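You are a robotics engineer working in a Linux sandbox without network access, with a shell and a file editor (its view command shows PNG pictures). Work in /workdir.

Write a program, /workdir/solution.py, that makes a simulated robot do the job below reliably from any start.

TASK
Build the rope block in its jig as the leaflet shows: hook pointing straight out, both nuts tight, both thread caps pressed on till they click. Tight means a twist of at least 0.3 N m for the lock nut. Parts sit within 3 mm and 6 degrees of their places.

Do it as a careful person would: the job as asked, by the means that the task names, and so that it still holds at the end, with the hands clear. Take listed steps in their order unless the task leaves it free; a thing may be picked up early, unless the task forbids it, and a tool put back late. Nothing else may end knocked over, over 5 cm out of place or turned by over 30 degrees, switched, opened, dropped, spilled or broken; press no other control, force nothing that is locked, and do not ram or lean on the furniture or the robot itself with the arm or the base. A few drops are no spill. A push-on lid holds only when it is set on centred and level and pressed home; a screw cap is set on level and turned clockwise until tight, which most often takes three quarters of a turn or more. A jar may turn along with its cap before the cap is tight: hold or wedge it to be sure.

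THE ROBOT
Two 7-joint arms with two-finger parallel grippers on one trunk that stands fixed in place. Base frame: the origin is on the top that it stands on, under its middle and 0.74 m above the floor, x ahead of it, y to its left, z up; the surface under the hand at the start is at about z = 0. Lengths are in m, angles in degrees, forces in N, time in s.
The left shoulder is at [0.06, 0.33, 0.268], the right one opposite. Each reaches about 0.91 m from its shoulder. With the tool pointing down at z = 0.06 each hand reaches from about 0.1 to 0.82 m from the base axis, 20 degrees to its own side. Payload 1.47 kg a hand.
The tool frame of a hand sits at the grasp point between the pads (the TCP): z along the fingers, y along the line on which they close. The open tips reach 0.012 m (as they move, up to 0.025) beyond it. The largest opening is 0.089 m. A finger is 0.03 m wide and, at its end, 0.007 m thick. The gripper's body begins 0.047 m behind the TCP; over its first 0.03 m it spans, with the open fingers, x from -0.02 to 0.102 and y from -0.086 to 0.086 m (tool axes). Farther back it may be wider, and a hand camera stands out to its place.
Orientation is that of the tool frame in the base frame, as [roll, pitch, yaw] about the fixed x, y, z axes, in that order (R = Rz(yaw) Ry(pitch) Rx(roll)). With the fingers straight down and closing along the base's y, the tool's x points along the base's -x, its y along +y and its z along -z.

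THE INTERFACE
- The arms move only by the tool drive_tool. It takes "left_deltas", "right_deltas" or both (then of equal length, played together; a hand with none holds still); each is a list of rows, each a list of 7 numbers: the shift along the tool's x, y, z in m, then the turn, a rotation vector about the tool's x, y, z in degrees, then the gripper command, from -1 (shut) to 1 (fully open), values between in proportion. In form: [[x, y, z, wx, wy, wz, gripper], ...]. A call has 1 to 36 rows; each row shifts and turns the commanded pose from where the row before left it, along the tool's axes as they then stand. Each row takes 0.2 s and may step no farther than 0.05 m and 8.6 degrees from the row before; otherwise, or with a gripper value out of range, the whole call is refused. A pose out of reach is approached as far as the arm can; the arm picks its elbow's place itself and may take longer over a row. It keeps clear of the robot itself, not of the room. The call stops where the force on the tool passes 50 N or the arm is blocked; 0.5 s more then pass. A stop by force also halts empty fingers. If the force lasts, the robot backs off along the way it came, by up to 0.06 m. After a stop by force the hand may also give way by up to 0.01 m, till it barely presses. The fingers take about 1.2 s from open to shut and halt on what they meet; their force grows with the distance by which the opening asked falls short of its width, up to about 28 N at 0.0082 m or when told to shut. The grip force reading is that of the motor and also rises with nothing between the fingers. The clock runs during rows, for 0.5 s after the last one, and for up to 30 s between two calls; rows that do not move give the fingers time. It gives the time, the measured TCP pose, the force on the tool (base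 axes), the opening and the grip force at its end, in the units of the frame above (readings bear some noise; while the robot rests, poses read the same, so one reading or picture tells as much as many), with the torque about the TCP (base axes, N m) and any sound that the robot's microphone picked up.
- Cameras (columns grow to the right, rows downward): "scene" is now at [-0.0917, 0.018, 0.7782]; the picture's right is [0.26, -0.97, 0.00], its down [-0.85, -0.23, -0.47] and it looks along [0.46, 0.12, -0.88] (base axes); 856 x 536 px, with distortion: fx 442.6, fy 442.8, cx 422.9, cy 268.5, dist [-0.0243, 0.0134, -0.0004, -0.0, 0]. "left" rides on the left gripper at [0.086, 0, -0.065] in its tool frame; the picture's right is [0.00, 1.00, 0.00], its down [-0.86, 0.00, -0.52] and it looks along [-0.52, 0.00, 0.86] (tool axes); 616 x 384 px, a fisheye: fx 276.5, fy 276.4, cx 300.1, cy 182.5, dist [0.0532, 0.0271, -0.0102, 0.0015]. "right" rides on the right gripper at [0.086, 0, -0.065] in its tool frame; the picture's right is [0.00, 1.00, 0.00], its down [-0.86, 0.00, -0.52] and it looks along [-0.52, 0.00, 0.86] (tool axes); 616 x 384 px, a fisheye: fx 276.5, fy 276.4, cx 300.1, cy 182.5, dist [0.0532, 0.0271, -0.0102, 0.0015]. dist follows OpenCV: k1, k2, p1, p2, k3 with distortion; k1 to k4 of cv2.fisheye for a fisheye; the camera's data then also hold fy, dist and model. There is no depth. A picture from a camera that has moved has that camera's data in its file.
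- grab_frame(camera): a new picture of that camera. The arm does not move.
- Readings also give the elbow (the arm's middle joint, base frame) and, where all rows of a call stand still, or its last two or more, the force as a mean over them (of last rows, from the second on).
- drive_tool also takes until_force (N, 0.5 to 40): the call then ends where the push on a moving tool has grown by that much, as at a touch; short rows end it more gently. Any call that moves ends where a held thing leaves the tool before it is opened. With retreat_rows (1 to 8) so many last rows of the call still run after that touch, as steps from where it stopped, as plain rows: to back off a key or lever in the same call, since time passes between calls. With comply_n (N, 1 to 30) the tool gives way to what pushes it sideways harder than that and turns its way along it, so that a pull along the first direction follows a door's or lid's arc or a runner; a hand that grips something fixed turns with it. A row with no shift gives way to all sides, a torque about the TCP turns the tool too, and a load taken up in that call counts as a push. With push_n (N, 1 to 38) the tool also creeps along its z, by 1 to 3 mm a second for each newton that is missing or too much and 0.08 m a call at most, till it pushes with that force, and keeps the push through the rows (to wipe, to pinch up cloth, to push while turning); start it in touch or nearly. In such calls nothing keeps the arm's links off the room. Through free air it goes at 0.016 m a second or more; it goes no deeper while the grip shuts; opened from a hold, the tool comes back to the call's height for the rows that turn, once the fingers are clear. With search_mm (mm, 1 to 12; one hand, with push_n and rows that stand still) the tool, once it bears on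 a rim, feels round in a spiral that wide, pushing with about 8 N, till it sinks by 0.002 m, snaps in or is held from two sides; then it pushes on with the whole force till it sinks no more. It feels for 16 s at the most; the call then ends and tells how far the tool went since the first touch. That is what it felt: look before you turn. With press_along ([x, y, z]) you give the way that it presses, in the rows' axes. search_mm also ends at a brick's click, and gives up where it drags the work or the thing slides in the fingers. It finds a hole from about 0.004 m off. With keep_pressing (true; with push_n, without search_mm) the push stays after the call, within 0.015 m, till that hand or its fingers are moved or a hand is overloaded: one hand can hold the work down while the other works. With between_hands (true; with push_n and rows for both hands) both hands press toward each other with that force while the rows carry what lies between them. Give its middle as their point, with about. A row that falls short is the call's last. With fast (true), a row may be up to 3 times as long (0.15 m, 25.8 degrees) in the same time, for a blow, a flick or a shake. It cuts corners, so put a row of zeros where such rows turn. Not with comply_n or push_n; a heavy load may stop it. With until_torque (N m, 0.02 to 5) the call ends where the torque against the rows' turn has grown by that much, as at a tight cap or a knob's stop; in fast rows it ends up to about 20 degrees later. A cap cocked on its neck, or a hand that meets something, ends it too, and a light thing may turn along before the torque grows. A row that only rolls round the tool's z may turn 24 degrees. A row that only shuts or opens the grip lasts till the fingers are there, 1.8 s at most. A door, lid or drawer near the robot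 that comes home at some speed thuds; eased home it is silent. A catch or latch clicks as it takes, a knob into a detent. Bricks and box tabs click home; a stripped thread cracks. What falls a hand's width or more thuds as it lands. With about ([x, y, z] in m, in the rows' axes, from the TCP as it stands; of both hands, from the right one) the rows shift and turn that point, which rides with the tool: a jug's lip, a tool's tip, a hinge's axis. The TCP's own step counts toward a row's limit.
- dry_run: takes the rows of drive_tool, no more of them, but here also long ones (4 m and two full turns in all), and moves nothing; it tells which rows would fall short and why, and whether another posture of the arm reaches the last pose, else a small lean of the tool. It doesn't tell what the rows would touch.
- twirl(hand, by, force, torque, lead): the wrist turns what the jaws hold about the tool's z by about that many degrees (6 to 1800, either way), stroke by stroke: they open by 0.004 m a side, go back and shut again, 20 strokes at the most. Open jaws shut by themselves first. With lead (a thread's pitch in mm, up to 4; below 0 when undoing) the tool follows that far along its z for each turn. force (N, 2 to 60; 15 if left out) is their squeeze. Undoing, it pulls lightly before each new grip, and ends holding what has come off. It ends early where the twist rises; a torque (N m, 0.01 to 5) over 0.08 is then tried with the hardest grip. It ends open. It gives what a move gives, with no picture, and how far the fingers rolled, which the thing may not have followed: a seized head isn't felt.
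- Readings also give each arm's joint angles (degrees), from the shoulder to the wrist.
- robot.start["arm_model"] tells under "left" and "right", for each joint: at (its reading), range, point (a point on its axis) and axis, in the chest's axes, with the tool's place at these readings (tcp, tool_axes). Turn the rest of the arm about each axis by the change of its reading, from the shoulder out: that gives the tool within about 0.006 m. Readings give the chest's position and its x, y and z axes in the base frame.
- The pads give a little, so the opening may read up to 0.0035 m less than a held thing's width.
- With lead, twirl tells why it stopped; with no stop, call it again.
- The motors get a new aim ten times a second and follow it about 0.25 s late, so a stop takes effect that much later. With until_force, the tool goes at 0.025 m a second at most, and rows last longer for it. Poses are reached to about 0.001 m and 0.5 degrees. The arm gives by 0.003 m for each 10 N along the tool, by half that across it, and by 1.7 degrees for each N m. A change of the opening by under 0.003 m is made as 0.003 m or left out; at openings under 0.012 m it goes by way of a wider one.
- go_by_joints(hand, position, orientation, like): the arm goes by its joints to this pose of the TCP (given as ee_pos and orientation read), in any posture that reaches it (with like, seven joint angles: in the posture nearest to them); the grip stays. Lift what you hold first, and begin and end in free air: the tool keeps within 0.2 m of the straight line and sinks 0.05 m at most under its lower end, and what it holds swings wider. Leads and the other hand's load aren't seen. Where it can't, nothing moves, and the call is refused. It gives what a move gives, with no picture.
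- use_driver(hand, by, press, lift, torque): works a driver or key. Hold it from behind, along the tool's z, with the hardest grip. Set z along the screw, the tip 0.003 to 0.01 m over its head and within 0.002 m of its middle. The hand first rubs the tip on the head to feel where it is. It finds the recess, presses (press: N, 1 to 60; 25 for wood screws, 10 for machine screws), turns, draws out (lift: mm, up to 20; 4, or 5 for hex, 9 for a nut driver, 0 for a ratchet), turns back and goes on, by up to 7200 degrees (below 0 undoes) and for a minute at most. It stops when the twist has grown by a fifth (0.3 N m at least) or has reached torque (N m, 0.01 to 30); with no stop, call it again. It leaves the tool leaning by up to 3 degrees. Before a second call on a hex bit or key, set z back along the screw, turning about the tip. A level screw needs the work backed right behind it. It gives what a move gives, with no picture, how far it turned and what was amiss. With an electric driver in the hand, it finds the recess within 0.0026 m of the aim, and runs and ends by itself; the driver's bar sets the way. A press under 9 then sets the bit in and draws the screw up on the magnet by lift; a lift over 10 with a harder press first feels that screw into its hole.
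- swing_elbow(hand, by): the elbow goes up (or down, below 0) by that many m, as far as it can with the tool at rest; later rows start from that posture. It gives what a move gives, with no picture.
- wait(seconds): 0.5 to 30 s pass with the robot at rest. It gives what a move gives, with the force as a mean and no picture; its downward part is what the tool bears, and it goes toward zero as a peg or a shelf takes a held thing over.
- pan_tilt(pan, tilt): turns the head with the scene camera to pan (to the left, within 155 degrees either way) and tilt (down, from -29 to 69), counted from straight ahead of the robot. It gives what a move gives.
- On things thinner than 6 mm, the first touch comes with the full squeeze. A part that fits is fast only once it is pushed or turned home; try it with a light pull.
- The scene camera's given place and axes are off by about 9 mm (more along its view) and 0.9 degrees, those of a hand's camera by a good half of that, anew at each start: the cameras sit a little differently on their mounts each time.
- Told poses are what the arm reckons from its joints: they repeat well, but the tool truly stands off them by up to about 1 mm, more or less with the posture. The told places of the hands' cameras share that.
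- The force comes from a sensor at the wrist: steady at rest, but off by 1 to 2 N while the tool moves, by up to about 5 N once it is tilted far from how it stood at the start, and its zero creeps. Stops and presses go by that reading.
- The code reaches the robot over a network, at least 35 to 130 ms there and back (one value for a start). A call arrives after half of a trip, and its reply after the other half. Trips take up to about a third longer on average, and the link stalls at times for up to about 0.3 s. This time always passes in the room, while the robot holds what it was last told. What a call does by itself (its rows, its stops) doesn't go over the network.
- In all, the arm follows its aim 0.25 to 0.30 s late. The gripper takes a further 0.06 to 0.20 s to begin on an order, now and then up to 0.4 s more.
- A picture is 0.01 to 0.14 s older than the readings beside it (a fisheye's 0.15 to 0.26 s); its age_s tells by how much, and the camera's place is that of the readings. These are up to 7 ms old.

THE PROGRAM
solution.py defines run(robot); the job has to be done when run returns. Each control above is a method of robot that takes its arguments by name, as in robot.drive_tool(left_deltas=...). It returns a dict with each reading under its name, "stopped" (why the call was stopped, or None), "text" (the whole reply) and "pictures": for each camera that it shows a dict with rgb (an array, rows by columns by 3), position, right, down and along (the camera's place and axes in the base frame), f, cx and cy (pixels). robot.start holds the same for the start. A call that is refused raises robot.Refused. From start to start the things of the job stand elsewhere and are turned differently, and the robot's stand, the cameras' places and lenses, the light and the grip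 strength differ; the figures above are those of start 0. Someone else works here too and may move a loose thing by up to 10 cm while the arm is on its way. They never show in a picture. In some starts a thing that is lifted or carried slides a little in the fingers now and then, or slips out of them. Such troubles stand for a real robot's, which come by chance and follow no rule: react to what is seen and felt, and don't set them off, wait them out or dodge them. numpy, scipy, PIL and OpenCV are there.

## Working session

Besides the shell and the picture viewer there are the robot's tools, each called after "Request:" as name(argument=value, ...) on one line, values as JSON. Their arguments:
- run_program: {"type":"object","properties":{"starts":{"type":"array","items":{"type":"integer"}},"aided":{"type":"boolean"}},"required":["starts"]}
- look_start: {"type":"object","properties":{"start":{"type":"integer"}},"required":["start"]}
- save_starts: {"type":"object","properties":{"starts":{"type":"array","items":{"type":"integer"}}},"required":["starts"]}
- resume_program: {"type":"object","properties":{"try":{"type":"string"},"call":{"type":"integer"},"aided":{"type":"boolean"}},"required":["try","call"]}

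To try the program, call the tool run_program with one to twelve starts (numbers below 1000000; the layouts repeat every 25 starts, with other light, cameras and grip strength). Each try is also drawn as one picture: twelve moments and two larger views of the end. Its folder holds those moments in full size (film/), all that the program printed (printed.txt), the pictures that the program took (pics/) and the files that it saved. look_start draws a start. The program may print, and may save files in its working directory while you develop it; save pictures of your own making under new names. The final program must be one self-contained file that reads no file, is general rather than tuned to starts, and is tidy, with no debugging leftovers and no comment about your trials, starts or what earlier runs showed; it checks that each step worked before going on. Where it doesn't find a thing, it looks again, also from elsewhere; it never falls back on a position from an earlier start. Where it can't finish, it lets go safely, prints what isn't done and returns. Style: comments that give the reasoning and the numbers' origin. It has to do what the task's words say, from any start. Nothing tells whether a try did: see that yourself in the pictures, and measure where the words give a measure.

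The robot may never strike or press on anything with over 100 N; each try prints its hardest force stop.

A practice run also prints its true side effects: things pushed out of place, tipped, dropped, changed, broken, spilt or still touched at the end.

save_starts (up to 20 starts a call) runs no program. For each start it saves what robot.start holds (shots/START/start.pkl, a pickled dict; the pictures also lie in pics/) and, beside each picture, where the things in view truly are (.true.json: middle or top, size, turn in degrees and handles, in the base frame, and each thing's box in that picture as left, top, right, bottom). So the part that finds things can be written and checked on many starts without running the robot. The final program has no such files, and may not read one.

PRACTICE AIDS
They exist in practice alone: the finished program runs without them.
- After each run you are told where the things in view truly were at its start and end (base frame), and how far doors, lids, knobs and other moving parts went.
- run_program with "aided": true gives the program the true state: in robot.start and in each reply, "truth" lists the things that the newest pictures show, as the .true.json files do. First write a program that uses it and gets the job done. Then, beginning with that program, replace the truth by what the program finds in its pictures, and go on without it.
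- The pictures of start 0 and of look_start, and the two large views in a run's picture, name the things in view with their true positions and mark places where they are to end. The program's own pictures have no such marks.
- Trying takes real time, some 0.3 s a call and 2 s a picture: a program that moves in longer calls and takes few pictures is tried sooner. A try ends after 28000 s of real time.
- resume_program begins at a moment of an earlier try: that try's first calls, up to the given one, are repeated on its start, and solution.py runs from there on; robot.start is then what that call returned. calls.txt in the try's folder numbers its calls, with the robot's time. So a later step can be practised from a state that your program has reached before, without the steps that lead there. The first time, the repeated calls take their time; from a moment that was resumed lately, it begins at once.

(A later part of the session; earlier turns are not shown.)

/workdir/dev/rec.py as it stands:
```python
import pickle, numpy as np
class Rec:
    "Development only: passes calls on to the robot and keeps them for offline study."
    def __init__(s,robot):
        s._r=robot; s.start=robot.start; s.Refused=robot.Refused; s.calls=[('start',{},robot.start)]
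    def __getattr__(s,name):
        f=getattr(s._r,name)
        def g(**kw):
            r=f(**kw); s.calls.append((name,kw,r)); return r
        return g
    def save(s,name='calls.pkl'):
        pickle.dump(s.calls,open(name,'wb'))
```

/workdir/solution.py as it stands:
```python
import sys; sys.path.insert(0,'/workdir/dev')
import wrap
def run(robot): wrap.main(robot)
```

```bash
cd /workdir && wc -l src/*.py && ls runs | tail -15 && cat dev/ed.py && cat dev/mk.py
```

```text
    80 src/a_head.py
   159 src/b_view.py
   219 src/c_hand.py
   209 src/d_parts.py
   200 src/e_find.py
   224 src/f_bench.py
   171 src/g_move.py
   712 src/h_job.py
  1974 total
035_start605
036_start601
036_start605
037_start601
037_start614
038_start500
038_start507
038_start516
038_start702
038_start703
038_start709
038_start710
038_start715
038_start719
038_start724
import glob
def rep(old,new,count=1):
    hits=[f for f in sorted(glob.glob('/workdir/src/[a-z]_*.py')) if old in open(f).read()]
    assert len(hits)==1 or (count==0 and hits),(len(hits),old)
    for f in hits:
        s=open(f).read(); assert count==0 or s.count(old)==count,(s.count(old),old)
        open(f,'w').write(s.replace(old,new))
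def between(a,b,new):
    "replaces from the start of a up to (not including) b"
    hits=[f for f in sorted(glob.glob('/workdir/src/[a-z]_*.py')) if a in open(f).read()]
    assert len(hits)==1,(len(hits),a)
    s=open(hits[0]).read(); assert s.count(a)==1,a; i=s.index(a); k=s.index(b,i) if b else len(s)
    open(hits[0],'w').write(s[:i]+new+s[k:])
import glob,sys
src=''.join(open(f).read() for f in sorted(glob.glob('/workdir/src/[a-z]_*.py')))
open('/workdir/dev/prog.py','w').write(src)
if len(sys.argv)>1 and sys.argv[1]=='final': open('/workdir/solution.py','w').write(src)
```

```bash
cd /workdir && cat src/h_job.py
```

```text
# --------------------------------------------------------------------------
# The job
# --------------------------------------------------------------------------

@dataclass
class Step:
    kind: Kind
    x: float            # the pin: 0 for the main pin, PIN_GAP for the hook's
    seat: float         # height of the part's underside at the end
    rest: float = None  # where it comes to rest when merely slid on, if that is higher

    def name(self):
        return f"{self.kind.name} on the {'hook' if self.x else 'main'} pin at {self.seat * 1000:.0f} mm"

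    def pose(self, yaw=0.0):
        return flat_pose((self.x, 0), self.rest or self.seat, yaw)


# The leaflet's order; the heights add up from the parts' thicknesses.
STEPS = [Step(SPACER, PIN_GAP, 0.012), Step(SHEAVE, 0, 0.012), Step(DIVIDER, 0, 0.028),
         Step(BUSH, PIN_GAP, 0.032), Step(SHEAVE, 0, 0.032), Step(HOOK, PIN_GAP, 0.032),
         Step(DIVIDER, 0, 0.048), Step(SPACER, PIN_GAP, 0.052), Step(SHEAVE, 0, 0.052),
         Step(TOP_PLATE, 0, 0.068), Step(NUT, 0, 0.075, 0.084), Step(NUT, PIN_GAP, 0.075, 0.084),
         Step(CAP, 0, 0.088, 0.089), Step(CAP, PIN_GAP, 0.088, 0.089)]

TIGHT = 0.3                                # N m, as the task asks
TABLE = (-0.06, -0.68), (0.96, 0.68)       # corners of the area that the arms can reach


class Job:
    def __init__(self, robot):
        self.robot = robot
        self.hands = [Hand(robot, name) for name in ("left", "right")]
        self.flipped = [FlippedHand(hand, flip) for hand in self.hands for flip in (1, -1)]
        self.bench = Bench(self.hands)
        self.mover = Mover(self.bench)
        self.steps = list(STEPS)        # those still to do
        self.chart = None               # the table as first seen
        self.held = None                # the part in the fingers, its pose in the tool's frame

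    # ---- Looking round ----

    def get_ready(self):
        """Parks both arms straight ahead, first the one that stands farther out."""
        for hand in sorted(self.hands, key=lambda h: -h.side * h.aim[0][1]):
            radius, azimuth, _, roll, _ = hand.polar(hand.aim)
            if hand.side * azimuth < 0:         # stretching first brings the elbow in from the side
                radius = max(radius, 0.48)
            hand.move(hand.line(hand.from_polar(radius, azimuth, HIGH, roll, 0)))
            hand.unfold(hand.from_polar(0.48, 0, HIGH, roll, 0))
            hand.unfold(hand.from_polar(0.3, 0, HIGH, 0, 0))

    def look_round(self, places):
        """Pictures from high poses, which are safe wherever the leaflet and the wall stand."""
        views = []
        for hand in self.hands:
            for radius, azimuth, roll in places:
                hand.unfold(hand.from_polar(radius, hand.side * azimuth, HIGH, hand.side * roll, 0))
                views.append(hand.look())
            hand.unfold(hand.from_polar(0.3, 0, HIGH, 0, 0))
        return views

    def find_jig(self, views):
        bench = self.bench
        found = [find for view in views for find in close_up(view, bench.screens()).find(PINNED_PLATE)]
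        if not found:
            raise Trouble("the jig is not to be seen")
        bench.jig = bench.plate = max(found, key=lambda find: find[0])[1]
        chart = Map(*TABLE, 0.005, level=0.0)
        for view in views:
            chart.add(view, bench.screens())
        leaflet = chart.find_leaflet(bench.jig)
        if leaflet is None:
            raise Trouble("the leaflet is not to be seen, so no low move is safe")
        bench.set_leaflet(leaflet)
        return leaflet

    def calibrate(self, hand):
        """Pictures of the jig with the wrist turned all round, from near and far."""
        bench, views = self.bench, []
        azimuth = bearing(bench.jig[0] - hand.shoulder)
        for roll, z, ahead, aside in ((-130, 0.19, 0, 0), (-90, 0.14, 0, 0.05), (-40, 0.14, 0.04, 0),
                                      (0, 0.14, -0.04, -0.03), (40, 0.19, 0.03, 0.05),
                                      (90, 0.14, 0, -0.05), (130, 0.14, 0.03, 0.02)):
            yaw = azimuth + 180 + roll
            xy = bench.jig[0][:2] + ahead * heading(yaw) + aside * heading(yaw + 90)
            try:
                self.mover.travel(hand, (np.array([*xy, z]), tool_axes(yaw)), FULL_OPENING)
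                views.append(hand.look())
            except Trouble:
                continue
        if len(views) < 4:
            raise Trouble(f"the {hand.name} hand cannot look at the jig from enough sides")
        bench.jig, share = calibrate(views, bench.jig)
        bench.plate = bench.jig
        if share < 0.6:
            raise Trouble(f"the {hand.name} camera's pictures do not fit the pinned plate")
        return views

    def survey(self):
        bench = self.bench
        views = self.look_round(((0.3, 0, 50), (0.5, 0, -30), (0.5, 0, 125), (0.5, -28, -140),
                                 (0.5, -28, 40), (0.5, 0, 30)))
        try:
            leaflet = self.find_jig(views)
        except Trouble:
            views += self.look_round([(0.45, -25, roll) for roll in (0, 90, 150, -70, -150)] + [(0.55, 0, -130)])
            leaflet = self.find_jig(views)
        near = [view for hand in self.hands for view in self.calibrate(hand)]
        leaflet, share = fit_level(views, [view.unhidden() for view in views], leaflet_edges, leaflet,
                                   (0.02, 3.0), (12, 6, 3, 1.5))
        if share > 0.25:
            bench.set_leaflet(leaflet)
        handle = Map(*TABLE, 0.003, level=0.093)
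        for view in views:
            handle.add(view, bench.screens())
        blue = handle.points[handle.ring_share("blue", 0, 0.004) > 0.6][:, :2]
        if len(blue) > 20:
            bench.set_spanner(blue[np.linalg.norm(blue - np.median(blue, axis=0), axis=1) < 0.06])
        self.chart = Map(*TABLE, 0.00125)
        for view in views + near:
            self.chart.add(view, bench.screens())
        bench.notice(self.chart, (DIVIDER, TOP_PLATE))
        bench.set_rack()
        bench.notice(self.chart, self.kinds())
        self.search(self.kinds())

    def kinds(self):
        return list(dict.fromkeys(step.kind for step in self.steps))

    def missing(self, kinds):
        return [kind for kind in kinds if len(self.bench.lying(kind)) < sum(step.kind is kind for step in self.steps)]

    def seek_strays(self, chart, kinds):
        for kind in self.missing(kinds):
            self.bench.loose += self.bench.finds(chart, kind, stray=True)[:1]

    def search(self, kinds, likely=()):
        """Looks from one place after another until as many parts are known as are needed.

        Places are `likely` for a part that has fallen or has gone from where it was.
        """
        spots = [np.array([x, y]) for x in (0.15, 0.38, 0.6, 0.8) for y in (0.0, 0.22, -0.22, 0.47, -0.47)]
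        if likely:
            spots = [*likely, *sorted(spots, key=lambda spot: math.dist(spot, likely[0]))]
        for spot in spots:
            if not self.missing(kinds):
                return
            view = self.look_at(spot)
            if view:
                chart = close_up(view, self.bench.screens())
                self.bench.notice(chart, self.kinds())
                self.seek_strays(chart, kinds if likely else [])

    def look_at(self, spot):
        """A picture of that place from the first pose that gives one, or None."""
        for hand in sorted(self.hands, key=lambda h: math.dist(h.shoulder[:2], spot)):
            for z, roll, back in itertools.product((0.24, HIGH), (0, 70, -70, 140, -140), (0.0, 0.12)):
                yaw = bearing(spot - hand.shoulder[:2]) + 180 + roll
                pose = np.array([*(spot - back * heading(yaw)), z]), tool_axes(yaw)
                if not self.mover.has_failed(hand, pose) and self.mover.approach(hand, pose, FULL_OPENING):
                    try:
                        self.mover.travel(hand, pose, FULL_OPENING)
                        return hand.look()
                    except Trouble:
                        break
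        return None

    # ---- Choosing a grip ----

    def seat_yaws(self, step, grasp):
        """The part's turns on its pin. The fingers have to close across the line of the pins.

        Tightening the nuts turns the pinned plate clockwise to the end of its play and leaves
        the hook behind on its rest, so the hook is laid for that.
        """
        if step.kind is HOOK:
            return [wrap(bearing(self.bench.jig[1][:, 0]) - bearing(self.bench.plate[1][:, 0])) - 3.0]
        return [0.0] if step.kind.tail else [a - yaw_and_lean(grasp[1])[0] for a in (0, 180)]

    def seat_pose(self, hand, step, grasp):
        """The tool's pose with the part on its seat, or None if this grip cannot put it there."""
        bench, solids = self.bench, self.bench.obstacles(hand, jig=False)
        poses = [compose(compose(bench.plate, step.pose(yaw)), grasp) for yaw in self.seat_yaws(step, grasp)]
        for pose in sorted(poses, key=lambda pose: abs(hand.polar(pose)[3])):
            above = raised(pose, 0.135 - step.pose()[0][2])
            if (abs(yaw_and_lean(pose[1])[1]) < 16 and not hand.flip and not self.mover.has_failed(hand, above)
                    and self.mover.clear(hand, [raised(pose, 0.01), above], step.kind.opening(), solids)):
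                return pose
        return None

    def choices(self, part, step, direct_only=False):
        """The grips on a part as (cost, hand, grasp), the best first."""
        bench, kind, found = self.bench, part.kind, []
        flipped = [hand for hand in self.flipped if math.dist(hand.shoulder[:2], part.pose[0][:2]) < 0.22]
        for hand in self.hands + ([] if direct_only or kind.foot else flipped):
            solids = bench.obstacles(hand, without=part)
            for lean, grasp in grasps(part):
                pose = compose(part.pose, grasp)
                if (direct_only and abs(lean) > 16) or self.mover.has_failed(hand, hover(pose)):
                    continue
                gap = bench.clearance(hand, pose, kind.opening(), solids)
                if gap <= 0:
                    continue
                seat = self.seat_pose(hand, step, grasp)
                if seat is None and direct_only:
                    continue
                radius, _, _, roll, _ = hand.polar(pose)
                # Setting the part down on the way is the last resort. Otherwise: room round the
                # fingers, an upright tool, little wrist roll (above all with the elbow folded), no
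                # arm that has failed there, and a middling reach.
                cost = (60 * (seat is None) + np.interp(gap, (0, 0.004, 0.012), (90, 15, 0))
                        + 1.2 * abs(lean) + (0.06 if radius > 0.2 else 0.3) * abs(roll)
                        + 25 * self.mover.failures_near(hand, hover(pose))
                        + 100 * max(0, 0.26 - radius, radius - 0.55) + 150 * max(0, -hand.side * pose[0][1])
                        + (0 if seat is None else 0.06 * abs(hand.polar(seat)[3])))
                found.append((cost, hand, grasp))
        return sorted(found, key=lambda choice: choice[0])

    def usable(self, hand, part, grasp):
        """Whether there is a way to a grip, the last of it along the fingers."""
        pose, opening = compose(part.pose, grasp), part.kind.opening()
        return (self.mover.clear(hand, [backed(pose, z) for z in (0.0, 0.015, 0.035, 0.055)], opening,
                                 self.bench.obstacles(hand, without=part))
                and self.mover.approach(hand, hover(pose), opening) is not None)

    def choose(self, step):
        """The best (hand, part, grasp) for a step, or None."""
        choices = [(cost - 100 * part.score, hand, part, grasp) for part in self.bench.lying(step.kind)
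                   for cost, hand, grasp in self.choices(part, step)]
        return next((choice[1:] for choice in sorted(choices, key=lambda choice: choice[0])
                     if self.usable(*choice[1:])), None)

    def better_place(self, part, step):
        """A pose to which a part can be slid over free ground and where it can be gripped, or None."""
        bench, kind, before = self.bench, part.kind, part.pose
        solids = [solid for solid in bench.obstacles(self.hands[0], without=part) if solid not in bench.rack]
        if kind.foot and before[0][2] == RAIL_TOP:          # a plate stays on its rails
            ground, ways = RAIL_TOP, [side * bench.jig[1][:, 1] for side in (1, -1)]
        else:
            ground, ways = 0.0, [np.r_[heading(angle), 0] for angle in range(0, 360, 30)]
            solids += bench.rack
        # It may already touch or overlap something, but is to get no closer to that.
        points = apply(before, kind.points())
        gaps = [min(0.006, solid.distance(points).min()) - 0.001 for solid in solids]
        best, best_cost = None, math.inf
        for shift in (length * way for length in (0.04, 0.07) for way in ways):
            swept = np.vstack([points + u * shift for u in (0.25, 0.5, 0.75, 1)])
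            after = np.r_[(before[0] + shift)[:2], ground], before[1]
            if (all(solid.distance(swept).min() > gap for solid, gap in zip(solids, gaps))
                    and all(solid.distance(apply(after, kind.points())).min() > 0 for solid in solids)
                    and bench.ground(before[0] + 1.3 * shift) == ground):
                part.pose = after
                cost = min((choice[0] for choice in self.choices(part, step)), default=math.inf)
                part.pose = before
                if cost < best_cost:
                    best, best_cost = after, cost
        return best

    def drag(self, part, step):
        """Slides a part to a better place under the shut fingertips; returns whether that could be tried.

        This is for one that no grip can reach, such as a plate close to a shoulder, and for
        one that has come to lean on something.
        """
        bench, after = self.bench, self.better_place(part, step)
        if after is None:
            return False
        shift = (after[0] - part.pose[0]) * [1, 1, 0]
        top = apply(part.pose, (0.016 if part.kind.foot else 0, 0, part.kind.height))
        hands = sorted(self.hands, key=lambda hand: math.dist(hand.shoulder, top))
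        for lean, hand, roll in itertools.product((0, 12, 24, -20), hands, (0, 30, -30, 60, -60, 90, -90)):
            axes = tool_axes(bearing(top - hand.shoulder) + 180 + roll, lean)
            pose = top - axes @ [0.015 * np.sign(lean), 0, tip_reach(0)], axes
            # It may be propped up by as much as a sheave's height.
            way = [(pose[0] + u * shift + 0.016 * (1 - u) * bool(part.misses) * UP, axes) for u in (0, 0.5, 1)]
            if (not self.mover.has_failed(hand, hover(pose))
                    and self.mover.clear(hand, way, 0.0, bench.obstacles(hand, without=part))
                    and self.mover.approach(hand, hover(pose), 0.0)):
< truncated lines 282-411 >
...able", 0, 0.08), self.chart.cells(spots)).ravel()
        reach = np.linalg.norm(spots[:, :2] - hand.shoulder[:2], axis=1)
        cost = np.abs(reach - 0.42) + 0.5 * np.linalg.norm(spots - hand.aim[0], axis=1) - 4 * np.minimum(room, 0.07)
        spots = [spots[i] for i in np.argsort(cost) if room[i] > kind.radius + 0.02 and table[i] > 0.6]
        for direct, spot, roll in itertools.product((True, False), spots, (0, 40, -40, 80, -80, 120, -120)):
            yaw = bearing(spot - hand.shoulder) + 180 + roll - yaw_and_lean(grasp[1])[0]
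            part = Part(kind, flat_pose(spot, 0, yaw))
            pose, points = compose(part.pose, grasp), apply(part.pose, kind.points())
            if (all(math.dist(spot, other) > 0.07 for other in offered)
                    and not self.mover.has_failed(hand, raised(pose, 0.045))
                    and min(solid.distance(points).min() for solid in solids) > 0.015
                    and self.mover.clear(hand, [raised(pose, z) for z in (0, 0.045, 0.075)], kind.opening(), solids)
                    and (not direct or self.choices(part, step, direct_only=True))):
                offered.append(spot)
                yield part

    def set_down(self, hand, step):
        for part in self.spare_places(hand, step):
            pose = compose(part.pose, invert(self.held.pose))
            try:
                self.mover.carry(hand, self.held, raised(pose, 0.045), then=[pose])
                break
            except Trouble:
                self.still_held(hand)
        else:
            raise Trouble(f"there is no free place for the {step.kind.name}")
        self.still_held(hand)
        hand.lower(pose, 3)
        self.release(hand)
        self.bench.loose.append(part)
        hand.move(hand.line(backed(hand.aim, 0.03), step=0.02))
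        hand.lift(pose[0][2] + 0.075)

    # ---- Putting a part on its pin ----

    def measure_pins(self, views):
        """Fits the pinned plate's pose to the bare pins; returns whether they were seen."""
        bench = self.bench
        load = [apply(self.held.pose, self.held.kind.points())] if self.held else []
        masks = [view.unhidden([apply(view.tool, points) for points in load]) for view in views]
        bare = bench.bare_from(0), bench.bare_from(PIN_GAP)
        if min(bare) > PIN_TOP:
            return False
        turns = range(-4, 5, 2) if max(bare) < PIN_TOP else (0,)        # one pin alone tells no turn
        pose, share = locate(views, masks, lambda eye: pin_edges(eye, *bare), bench.plate, 0.003, turns)
        if share > 0.4:
            bench.plate = pose
        return share > 0.4

    def measure_held(self, view):
        """Fits the held part's edges; returns whether it still sits as it was gripped."""
        view = copy.copy(view)
        view.tool = self.bench.origin
        kind, before, mask = self.held.kind, self.held.pose, view.unhidden()
        pose, share = locate([view], [mask], kind.edges, before, 0.005, kind.turns())
        if kind.foot:       # a plate is held off its middle, and may droop
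            def place(x, level=pose):
                return compose(level, (x[:3], turn("zy", x[3:]))), None

            x, share = fit_edges([view], [mask], lambda x, eye: kind.edges(eye), place,
                                 (0.001, 0.001, 0.001, 2.0, 2.0), (3, 2, 1.5, 1, 1))
            pose = place(x)[0]
        self.held.pose = pose
        return (share > (0.7 if kind.foot else 0.4)
                and math.dist(pose[0], before[0]) < (0.004 if kind is HOOK else 0.002))

    def line_up(self, hand, step):
        """Looks at the pins from both sides of the load, then returns the tool's pose at the seat."""
        seat = self.seat_pose(hand, step, invert(self.held.pose))
        if seat is None:
            return None
        views, yaw = [], yaw_and_lean(seat[1])[0]
        above = raised(seat, 0.135 - step.pose()[0][2])
        sides = [np.r_[0.03 * heading(yaw) + side * heading(yaw + 90), 0] for side in (0.06, -0.06)]
        for shift in sorted(sides, key=lambda shift: math.dist(above[0] + shift, hand.aim[0])):
            self.mover.carry(hand, self.held, (above[0] + shift, above[1]))
            self.still_held(hand)
            views.append(hand.look())
        self.still_held(hand)
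        if not self.measure_held(views[-1]):
            return None
        if not self.measure_pins(views):
            raise Trouble("the pins are not where they were")
        return self.seat_pose(hand, step, invert(self.held.pose))

    def feel_for_hole(self, hand, step):
        """Rubs the held part round on the ledge where it has caught; returns whether it sank in.

        The spiral's turns lie 0.45 mm apart, about the play of a bore, and it ends 2.5 mm out.
        A plate is rocked as well, for its second hole. A push of 2 N does not tilt the part.
        """
        hole = flat_pose(apply(self.bench.plate, (step.x, 0, 0)), 0)
        tool, level = compose(invert(hole), hand.aim), hand.pose()[0][2]
        poses = []
        for angle in 214 * np.sqrt(np.arange(1, 91)):           # 0.5 mm apart
            radius = 0.00045 * angle / 360
            rock = 700 * radius * heading(1.6 * angle)[1] if step.kind.foot else 0.0
            poses.append(compose(hole, compose(flat_pose(radius * heading(angle), 0, rock), tool)))
        for first in range(0, len(poses), 5):
            hand.rub(poses[first:first + 5], 2)
            self.still_held(hand)
            if hand.pose()[0][2] < level - 0.0015:
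                return True
        return False

    def slide_on(self, hand, step, seat):
        """Lowers the held part over its pin; returns whether it went all the way.

        It may catch on the pin's tip, on its shoulder or on the bush. A stop comes 0.25 s late,
        so the way down is slow: more than a few newtons would tilt the part in the fingers.
        """
        hand.move(hand.line(raised(seat, hand.aim[0][2] - seat[0][2])))
        hand.move(hand.line(raised(seat, PIN_TOP + 0.004 - step.pose()[0][2]), step=0.01), rest=2)
        # On the lowest seats the hand would meet the pins' tips; the part slides the rest alone.
        body = apply(seat, hand_points(round(step.kind.opening(), 3))[1])
        short = next(z for z in np.arange(0.0005, 0.06, 0.001)
                     if all(pin.distance(body + z * UP).min() > 0.002 for pin in self.bench.pins()))
        goal = raised(seat, short)
        ledge = step.seat + BUSH.height if step.kind is HOOK else PIN_SHOULDER         # the lowest one

        def past():
            return ledge - step.pose()[0][2] - (hand.pose()[0][2] - seat[0][2])

        for _ in range(12):
            self.still_held(hand)
            # A catch reads up to 4 mm past its ledge; whatever comes later is only friction.
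            free = past() > 0.005
            if hand.lower(goal, 5 if free else 1.5 if step.kind.tail else 2.5, 0.0012) < 0.002 or free:
                return True         # one that still jams will settle when it is let go
            if past() <= 0.005:
                if not self.feel_for_hole(hand, step):
                    break
                goal = np.r_[hand.pose()[0][:2], goal[0][2]], hand.aim[1]
                hand.follow([raised(goal, hand.aim[0][2] - goal[0][2])])        # takes the side load off
        self.still_held(hand)
        hand.lift(seat[0][2] + 0.135 - step.pose()[0][2])
        return False

    def seated(self, hand, step):
        """Looks whether the colours of the part's top show round its pin, at the right height."""
        bench, kind = self.bench, step.kind
        yaw = yaw_and_lean(hand.aim[1])[0]
        middle = apply(bench.plate, (step.x, 0, 0))[:2]
        hand.lift(0.15)
        hand.opening = FULL_OPENING
        bench.built.append(Part(kind, step.pose()))
        for aside in (0.0, 0.03):
            place = middle + 0.03 * heading(yaw) + aside * heading(yaw + 90)
            with contextlib.suppress(Trouble):          # from a little short of there it shows as well
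                hand.move(hand.arc((np.r_[place, 0.15], tool_axes(yaw))))
            view = hand.look()
            self.measure_pins([view])
            top = raised(compose(bench.plate, step.pose()), kind.height)
            pins = [post(bench.plate, 0.006, top[0][2], PIN_TOP, x).points() for x in (0, PIN_GAP)]
            mask, colours = view.unhidden([] if kind is CAP else pins, margin=1), colours_of(view.tone)
            pixels = view.project(apply(top, ring(*kind.top[1:])))
            # The share is 0.7 or more with the part there, and 0.35 at most without it.
            if np.average(sample(colours[kind.top[0]], pixels), weights=sample(mask, pixels) + 1e-6) > 0.5:
                return True
        bench.built.pop()
        return False

    def twist(self, hand):
        """Turns the shut fingers on the nut; returns the greatest twist that they kept up.

        A brisk stroke tightens most. The slow one after it passes all of a flat and a corner
        and reads the wrist's sensor at rest, until the twist is a tenth above what is asked.
        """
        radius, azimuth, z, roll, _ = hand.polar(hand.aim)
        hand.opening = NUT.opening()
        hand.move(hand.arc(hand.from_polar(radius, azimuth, z, np.clip(roll, 40, 150), 0)), rest=1)
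        (place, axes), zero, twist = hand.aim, hand.reading("moment")[2], 0.0
        hand.grip(0.0)
        hand.follow([(place, axes @ turn("z", angle)) for angle in range(23, 116, 23)])
        for _ in range(23):
            hand.follow([(place, hand.aim[1] @ turn("z", 3))])
            twist = max(twist, hand.reading("moment")[2] - zero)
            if twist >= 1.1 * TIGHT:
                break
        hand.grip(NUT.opening())
        return twist

    def come_again(self, hand, step, trouble):
        """After a trouble at a nut or cap: lets go, unwinds the arm and returns to above the pin."""
        print(f"{step.name()}: {trouble}")
        xy = apply(self.bench.plate, (step.x, 0, 0))[:2]
        hand.grip(step.kind.opening())
        hand.lift(0.15)
        self.mover.park()
        self.mover.travel(hand, (np.r_[xy, 0.15], tool_axes(bearing(xy - hand.shoulder[:2]) + 180)), hand.opening)

    def tighten(self, hand, step):
        """Runs the nut down its thread, six turns of 1.5 mm, and tightens it."""
        xy, laps = apply(self.bench.plate, (step.x, 0, 0))[:2], 0
        for _ in range(10):
            try:
                hand.opening = NUT.opening()
                hand.move(hand.line((np.r_[xy, hand.aim[0][2]], hand.aim[1])))
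                # The tips go down with the nut, 3 mm a lap, but must stay above the top plate.
                tips = max(step.rest + 0.002 - 0.003 * laps, step.seat + 0.0035)
                hand.lower((np.r_[xy, tips + tip_reach(NUT.width())], tool_axes(yaw_and_lean(hand.aim[1])[0])), 6)
                if laps >= 3 and self.twist(hand) >= TIGHT:
                    hand.lift(0.15)
                    self.bench.built[-1].pose[0][2] = step.seat
                    return
                hand.twirl(720, 1.5)
                laps += 1
            except Trouble as trouble:
                self.come_again(hand, step, trouble)
        raise Stuck("the nut does not get tight")

    def press(self, hand, step):
        """Presses the cap home with the shut fingertips; it takes up to about 35 N."""
        xy = apply(self.bench.plate, (step.x, 0, 0))[:2]
        for force in (24, 32, 39, 39):
            try:
                home = np.r_[xy, step.seat + CAP.height + tip_reach(0)], tool_axes(yaw_and_lean(hand.aim[1])[0])
                hand.grip(0.0)
                hand.move(hand.line(raised(home, 0.008)))
                # The arm gives by 3 mm for each 10 N.
                hand.follow(hand.line(raised(home, -0.016), step=0.001), until_force=force)
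                clicked = bool(hand.reply.get("heard"))
                hand.follow(hand.line(raised(home, 0.004)))
                if clicked:
                    return
            except Trouble as trouble:
                self.come_again(hand, step, trouble)
        raise Stuck("the cap did not click")

    def place(self, step):
        """Fetches a part and slides it on. One that sits badly in the fingers is set down instead."""
        hand = self.pick(step)
        for _ in range(2):
            seat = self.line_up(hand, step)
            if seat is None:
                break
            if self.slide_on(hand, step, seat):
                self.release(hand)
                return
        self.set_down(hand, step)

    def empty_hand(self, step):
        """After a trouble: sets down what the hand still holds, and lifts it clear."""
        hand = self.mover.active
        for _ in range(4):
            with contextlib.suppress(Trouble):
                if self.held and not self.holds(hand):
                    self.release(hand)      # the empty fingers may have shut on a pin
                hand.lift(min(hand.aim[0][2] + 0.045, 0.16))
                if self.held:
                    self.set_down(hand, step)
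                return
        if self.held:
            raise Stuck(f"there is no way to set the {step.kind.name} down")

    def put_on(self, step):
        """Tries until the part is seen on its pin; returns the hand that put it there."""
        for _ in range(25):
            try:
                self.place(step)
            except Trouble as trouble:
                print(f"{step.name()}: {trouble}")
                self.empty_hand(step)
            hand = self.mover.active
            below = hand.aim[0][:2]
            if math.dist(below, apply(self.bench.plate, (step.x, 0, 0))[:2]) < 0.045 and self.seated(hand, step):
                return hand
            self.search([step.kind], [below])       # for one that has dropped
        raise Stuck(f"the {step.kind.name} does not get onto its pin")

    def build(self):
        self.get_ready()
        self.survey()
        while self.steps:
            step = self.steps[0]
            hand = self.put_on(step)
            if step.kind is NUT:
                self.tighten(hand, step)
            if step.kind is CAP:
                self.press(hand, step)
            self.steps.pop(0)

    def leave(self):
        """Lets go of anything still held, right on what lies below, and takes the hand clear."""
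        hand = self.mover.active
        if self.held:
            hand.lower(raised(hand.aim, 0.025 - hand.aim[0][2]), 3)
        if hand:
            hand.grip(max(hand.opening, hand.reading("grip_width") + 0.014))
            hand.lift(0.15)
            self.mover.park()


def run(robot):
    job = Job(robot)
    try:
        job.build()
        print("The rope block is built.")
    except (Trouble, Stuck, robot.Refused) as trouble:
        print(f"Stopped: {trouble}. Not done: {job.steps[0].name()} and the {len(job.steps) - 1} steps after it.")
    with contextlib.suppress(Trouble, robot.Refused):
        job.leave()
```

```bash
cd /workdir && sed -n 280,415p src/h_job.py
```

```text
                    and self.mover.clear(hand, way, 0.0, bench.obstacles(hand, without=part))
                    and self.mover.approach(hand, hover(pose), 0.0)):
                break
        else:
            return False
        self.mover.travel(hand, hover(pose), 0.0)
        part = self.still_there(hand, part)
        if part:
            self.mover.reach_down(hand, pose, 0.024)
            hand.lower(raised(pose, -0.014), 3)
            hand.rub(hand.line((hand.aim[0] + shift, axes), step=0.003), 6)     # the pads grip better than the ground
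            part.pose, part.misses = after, 0
            hand.move(hand.line(backed(hand.aim, 0.075), step=0.02))
        return True

    # ---- Fetching ----

    def measure(self, part, view):
        """Fits a loose part's edges in a close picture; returns whether they are there.

        The right shape has a share of 0.7 or more, mostly over 0.9.
        """
        kind, masks, tilt = part.kind, [view.unhidden(self.bench.screens())], 0
        pose, share = locate([view], masks, kind.edges, part.pose, 0.015, kind.turns())
        if kind.side and share < 0.9:
            other = locate([view], masks, kind.side_edges, part.pose, 0.015, range(-90, 90, 15))
            if other[1] > max(0.65, share):
                (pose, share), tilt = other, 90
        if kind is CAP and not tilt:        # the hole in its underside is a third as bright as the rim
            middle, rim = (sample(view.rgb, view.project(apply(raised(pose, kind.height), ring(*radii))))[:, 0].mean()
                           for radii in ((0.0, 0.003), (0.0065, 0.008)))
            tilt = 180 if middle < 0.5 * rim else 0
        if share > 0.45:
            part.pose, part.tilt = pose, tilt
        return share > 0.45

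    def still_there(self, hand, part):
        """Looks at a part and its neighbours from close by; returns it if it lies about where it was seen."""
        bench, view, kind, place = self.bench, hand.look(), part.kind, part.pose[0][:2]

        def near(parts, distance):
            return [other for other in parts if math.dist(other.pose[0][:2], place) < distance]

        known, chart = list(bench.loose), close_up(view, bench.screens())
        sure = [other for other in near(known, 0.09) if self.measure(other, view)]
        bench.notice(chart, self.kinds(), sure)
        if part in bench.loose and part not in sure:
            bench.loose.remove(part)
            bench.refuted += [part] if kind.side else []
        self.seek_strays(chart, [kind])
        for other in near(bench.loose, 0.09):
            # A large part that has fallen may lie aslant, and then only its colours match.
            if other not in known and (self.measure(other, view) or other.stray and not other.kind.side):
                other.misses = part.misses * (other.offset(part) < 0.016)
                sure.append(other)
        return next((other for other in near(sure, 0.016) if other.kind is kind), None)

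    def find_grip(self, step):
        """Brings a hand over a part and looks at it until the grip and the picture agree."""
        bench, last_seen = self.bench, self.bench.jig[0][:2]
        for _ in range(8):
            choice = self.choose(step)
            if choice is None:
                if not any(self.drag(part, step) for part in bench.lying(step.kind)):
                    self.look_again(step.kind, last_seen)
                continue
            hand, part, grasp = choice
            last_seen = part.pose[0][:2]
            if part.misses >= 2 and self.drag(part, step):
                continue
            yaw, lean = yaw_and_lean(compose(part.pose, grasp)[1])
            self.mover.travel(hand, hover(compose(part.pose, grasp)), step.kind.opening())
            part = self.still_there(hand, part)
            if part is None:
                continue
            for _, other, grasp in self.choices(part, step):
                to_yaw, to_lean = yaw_and_lean(compose(part.pose, grasp)[1])
                if (other is hand and abs(to_lean - lean) < 1 and abs(wrap(to_yaw - yaw)) < 35
                        and self.usable(hand, part, grasp)):
                    return hand, part, grasp
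        raise Trouble(f"no hand can get at a {step.kind.name}")

    def look_again(self, kind, last_seen):
        """Forgets the parts of a kind, and seeks them anew, first where they were."""
        known = self.bench.lying(kind)
        self.bench.loose = [part for part in self.bench.loose if part not in known]
        self.search([kind], [part.pose[0][:2] for part in known] + [last_seen])
        if not self.bench.lying(kind):
            raise Stuck(f"no {kind.name} is to be seen")

    def pick(self, step):
        hand, part, grasp = self.find_grip(step)
        kind, pose = part.kind, compose(part.pose, grasp)
        self.mover.reach_down(hand, pose, 0.024)
        width = hand.grip(0.0) if hand.lower(pose, 6) < 0.003 else hand.opening
        # The pads give by up to 3.5 mm, and a nut is 2.6 mm wider over its corners.
        if -0.005 < width - kind.width() < 0.003:
            self.bench.loose.remove(part)
            in_hand = compose(invert(hand.pose()), part.pose)
            in_hand[0][1] = invert(grasp)[0][1]         # the fingers have centred it
            if part.tilt:
                # Turned by about 60 degrees and let go, it tips over by the rest of a right angle. So it
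                # counts as level at the other end of the lean; the fingers end 17 mm below its middle.
                axes = tool_axes(0, -40) if yaw_and_lean(pose[1])[1] > 0 else tool_axes(180, 28)
                in_hand = apply(in_hand, kind.radius * UP) - 0.017 * axes[2], axes.T
            self.held = Part(kind, in_hand)
        else:
            part.misses += 1
            hand.grip(kind.opening())
        hand.move(hand.line(backed(hand.aim, 0.05), step=0.02))
        if not self.held:
            raise Trouble(f"the fingers missed the {kind.name}, ending {width * 1000:.0f} mm apart")
        return hand

    def holds(self, hand):
        return hand.reading("grip_width") > self.held.kind.width() - 0.006

    def still_held(self, hand):
        if not self.holds(hand):
            raise Trouble(f"the {self.held.kind.name} slipped out of the fingers")

    def release(self, hand):
        kind, self.held = self.held.kind, None
        hand.grip(kind.opening())

    def spare_places(self, hand, step):
        """Places on free table for the held part, first those from where it can go straight to its pin."""
        bench, kind, grasp = self.bench, self.held.kind, invert(self.held.pose)
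        solids, offered = bench.obstacles(hand), []
        spots = np.array([(x, y, 0.004) for x in np.arange(0.14, 0.7, 0.03) for y in np.arange(-0.45, 0.46, 0.03)])
        room = np.min([solid.distance(spots) for solid in solids], axis=0)
        table = sample(self.chart.ring_share("table", 0, 0.08), self.chart.cells(spots)).ravel()
        reach = np.linalg.norm(spots[:, :2] - hand.shoulder[:2], axis=1)
        cost = np.abs(reach - 0.42) + 0.5 * np.linalg.norm(spots - hand.aim[0], axis=1) - 4 * np.minimum(room, 0.07)
        spots = [spots[i] for i in np.argsort(cost) if room[i] > kind.radius + 0.02 and table[i] > 0.6]
        for direct, spot, roll in itertools.product((True, False), spots, (0, 40, -40, 80, -80, 120, -120)):
```

```bash
cd /workdir && cat dev/wrap.py | head -120; grep -n -i "lock nut" runs/038_start516/log.txt | head -5; wc -l runs/038_start516/log.txt; tail -60 runs/038_start516/log.txt | cut -c1-200
```

```text
"""Development harness: records calls and logs what the program does."""
import sys,time,pickle,traceback; sys.path.insert(0,'/workdir/dev')
import prog, numpy as np
from prog import *
from rec import Rec
LOG=[]; FITS=[]; STATE=[]
def main(robot,job_hook=None):
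    R=Rec(robot)
    def now():
        return next((r['time'] for n,k,r in R.calls[::-1] if 'time' in r),0)
    def log(*a): LOG.append(f'[{len(R.calls)-1} {now():.0f}s] '+' '.join(str(x) for x in a))
    def say(*a): log('!!',*a); str(a[0]).startswith(('Stop','Trace','The ')) and print(str(a[0])[-200:])
    prog.print=say; prog.log=log
    def after(cls,name,fmt):
        f=getattr(cls,name)
        def g(*a,**k):
            r=f(*a,**k); s=fmt(r,*a,**k)
            if s is not None: log(name,s)
            return r
        setattr(cls,name,g)
    def pol(h,p): return np.round(h.polar(p)*[100,1,100,1,1]).astype(int).tolist()
    fl=prog.fit_level; lc=prog.locate; first=[None]
    def locate(views,masks,edges,pose,*a):
        first[0]=pose; return lc(views,masks,edges,pose,*a)
    prog.locate=locate
    def fit_level(views,masks,edges,pose,*a,**k):
        p,q=fl(views,masks,edges,pose,*a,**k); pose=first[0] or pose; first[0]=None; d=compose(invert(pose),p); who=sys._getframe(1)
        while who.f_code.co_name.startswith(('<','locate')) or who.f_code.co_name.startswith('fit'): who=who.f_back
        log('   fit',who.f_code.co_name,(d[0][:2]*1e3).round(2),round(bearing(d[1][:,0]),1),'q',round(q,2))
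        FITS.append(dict(who=who.f_code.co_name,line=len(LOG)-1,calls=[v.call for v in views],pose=p,start=pose,q=q,px=[v.project(apply(p,edges(apply(invert(p),v.camera()[0]))[0])) for v in views],masks=[m>0 for m in masks]))
        return p,q
    prog.fit_level=fit_level
    lk=Hand.look
    def look(h):
        v=lk(h); v.call=len(R.calls)-1; return v
    Hand.look=look
    after(prog,'calibrate',lambda r,v,j:f'{len(v)} {r[0][0].round(4)} {bearing(r[0][1][:,0]):.2f} q {r[1]:.2f}')
    after(Job,'survey',lambda r,j:[(p.kind.name[:5],*p.pose[0][:2].round(3).tolist(),round(float(p.score),2)) for p in j.bench.loose])
    after(Job,'choose',lambda r,j,s:r and f'{s.kind.name} {r[1].pose[0][:2].round(3)}{" TILT"+str(r[1].tilt) if r[1].tilt else ""}{" stray" if r[1].stray else ""} {r[0].name}{r[0].flip or ""} {pol(r[0],compose(r[1].pose,r[2]))}')
    after(Job,'drag',lambda r,j,p,s:f'{p.kind.name} {p.pose[0].round(3)} {r}')
    after(Job,'look_at',lambda r,j,s:f'{np.round(s,2)} {r is not None}')
    after(Job,'set_down',lambda r,j,*a:j.bench.loose[-1].pose[0].round(3))
    after(Job,'feel_for_hole',lambda r,j,h,s:f'{r}')
    after(Hand,'lower',lambda r,h,g,f,*a:f'{r*1e3:.1f} F{h.reading("ft_force")} M{h.reading("moment")}')
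    after(Hand,'grip',lambda r,h,o:f'{r*1e3:.1f}' if o==0 else None)
    after(Job,'seated',lambda r,j,h,s,*a:f'{s.name()} {r}')
    after(Job,'twist',lambda r,*a:f'{r:.2f}')
    do=Job.put_on
    def do2(j,step):
        log('=====',step.name())
        STATE.append(dict(call=len(R.calls)-1,steps=len(j.steps),mounts=[h.mount for h in j.hands],hues=[h.table_hue for h in j.hands],aims=[h.aim for h in j.hands],openings=[h.opening for h in j.hands],active=j.mover.active and j.mover.active.name,
            bench={k:getattr(j.bench,k) for k in('leaflet','walls','rack','spanner','jig','plate')},loose=[(p.kind.name,p.pose,p.score) for p in j.bench.loose]))
        return do(j,step)
    Job.put_on=do2
    t0=time.process_time()
    try: (job_hook or prog.run)(R)
    except Exception: say(traceback.format_exc()[-900:])
    finally:
        for i,(n,k,r) in enumerate(R.calls):
            if n=='twirl' or 'heard' in r: LOG.append(f'#{i} {n} {r.get("fingers rolled")} {r.get("heard")} {(r.get("stopped") or "")[:75]}')
        LOG.append(f'cpu {time.process_time()-t0:.0f}')
        R.save(); open('log.txt','w').write('\n'.join(LOG)+'\n'); pickle.dump((FITS,STATE),open('fits.pkl','wb'))
181:[541 807s] ===== lock nut on the main pin at 75 mm
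182:[541 807s] choose lock nut [0.394 0.135] left [38, -30, 3, 0, 10]
184:[547 816s] choose lock nut [0.393 0.137] right [57, 55, 3, 6, 0]
192:[575 854s] seated lock nut on the main pin at 75 mm True
199:[600 1037s] ===== lock nut on the hook pin at 75 mm
258 runs/038_start516/log.txt
[600 1037s] ===== lock nut on the hook pin at 75 mm
[600 1037s] choose lock nut [0.162 0.254] left-1 [13, -37, 3, 7, 10]
[605 1051s] !! lock nut on the hook pin at 75 mm: the left arm cannot get there
[605 1051s] choose lock nut [0.162 0.254] left-1 [13, -36, 3, 6, 28]
[609 1063s] !! lock nut on the hook pin at 75 mm: the left arm cannot get there
[609 1063s] choose lock nut [0.162 0.254] left-1 [13, -37, 3, 7, 0]
[613 1074s] !! lock nut on the hook pin at 75 mm: the left arm cannot get there
[613 1074s] choose lock nut [0.162 0.254] right [59, 79, 3, 71, -40]
[620 1088s]    fit measure [-0.59 -1.2 ] -29.9 q 1.0
[623 1093s] lower 0.3 F[-0.2, -0.5, -0.7] M[0.13, 0.06, -0.02]
[624 1095s] grip 16.8
[628 1102s] lower -0.3 F[-0.5, 0.0, 0.5] M[0.03, -0.03, -0.04]
[631 1105s] !! lock nut on the hook pin at 75 mm: the right arm did not arrive: it fell short
[635 1109s] choose lock nut [0.14 0.09] right [43, 79, 3, 0, 0]
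[636 1110s] !! lock nut on the hook pin at 75 mm: the right arm did not arrive: it fell short
[640 1113s] choose lock nut [0.14 0.09] right [43, 79, 3, 0, 0]
[641 1114s] !! lock nut on the hook pin at 75 mm: the right arm did not arrive: it fell short
[645 1118s] choose lock nut [0.14 0.09] right [43, 79, 3, 0, 0]
[646 1119s] !! lock nut on the hook pin at 75 mm: the right arm did not arrive: it fell short
[650 1122s] choose lock nut [0.14 0.09] right [43, 79, 3, 0, 0]
[651 1124s] !! lock nut on the hook pin at 75 mm: the right arm did not arrive: it fell short
[655 1127s] choose lock nut [0.14 0.09] right [43, 79, 3, 0, 0]
[656 1128s] !! lock nut on the hook pin at 75 mm: the right arm did not arrive: it fell short
[660 1132s] choose lock nut [0.14 0.09] right [43, 79, 3, 0, 0]
[661 1134s] !! lock nut on the hook pin at 75 mm: the right arm did not arrive: it fell short
[661 1134s] choose lock nut [0.14 0.09] right [43, 79, 3, 0, 0]
[662 1135s] !! lock nut on the hook pin at 75 mm: the right arm did not arrive: it fell short
[662 1135s] choose lock nut [0.14 0.09] right [43, 79, 3, 0, 0]
[663 1136s] !! lock nut on the hook pin at 75 mm: the right arm did not arrive: it fell short
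[663 1136s] choose lock nut [0.14 0.09] right [43, 79, 3, 0, 0]
[664 1138s] !! lock nut on the hook pin at 75 mm: the right arm did not arrive: it fell short
[664 1138s] choose lock nut [0.14 0.09] right [43, 79, 3, 0, 0]
[665 1139s] !! lock nut on the hook pin at 75 mm: the right arm did not arrive: it fell short
[665 1139s] choose lock nut [0.14 0.09] right [43, 79, 3, 0, 0]
[666 1140s] !! lock nut on the hook pin at 75 mm: the right arm did not arrive: it fell short
[666 1140s] choose lock nut [0.14 0.09] right [43, 79, 3, 0, 0]
[667 1141s] !! lock nut on the hook pin at 75 mm: the right arm did not arrive: it fell short
[667 1141s] choose lock nut [0.14 0.09] right [43, 79, 3, 0, 0]
[668 1142s] !! lock nut on the hook pin at 75 mm: the right arm did not arrive: it fell short
[668 1142s] choose lock nut [0.14 0.09] right [43, 79, 3, 0, 0]
[669 1144s] !! lock nut on the hook pin at 75 mm: the right arm did not arrive: it fell short
[669 1144s] choose lock nut [0.14 0.09] right [43, 79, 3, 0, 0]
[670 1145s] !! lock nut on the hook pin at 75 mm: the right arm did not arrive: it fell short
[670 1145s] choose lock nut [0.14 0.09] right [43, 79, 3, 0, 0]
[671 1146s] !! lock nut on the hook pin at 75 mm: the right arm did not arrive: it fell short
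[671 1146s] choose lock nut [0.14 0.09] right [43, 79, 3, 0, 0]
[672 1148s] !! lock nut on the hook pin at 75 mm: the right arm did not arrive: it fell short
[672 1148s] choose lock nut [0.14 0.09] right [43, 79, 3, 0, 0]
[673 1149s] !! lock nut on the hook pin at 75 mm: the right arm did not arrive: it fell short
[673 1149s] choose lock nut [0.14 0.09] right [43, 79, 3, 0, 0]
[674 1150s] !! lock nut on the hook pin at 75 mm: the right arm did not arrive: it fell short
[674 1150s] choose lock nut [0.14 0.09] right [43, 79, 3, 0, 0]
[675 1151s] !! lock nut on the hook pin at 75 mm: the right arm did not arrive: it fell short
[675 1151s] choose lock nut [0.14 0.09] right [43, 79, 3, 0, 0]
[676 1153s] !! lock nut on the hook pin at 75 mm: the right arm did not arrive: it fell short
[676 1153s] !! Stopped: the lock nut does not get onto its pin. Not done: lock nut on the hook pin at 75 mm and the 2 steps after it.
#578 twirl 720.0 None 
#581 twirl 720.0 None 
#584 twirl 680.0 None the twist at the wrist rose to the torque asked for
cpu 52
```

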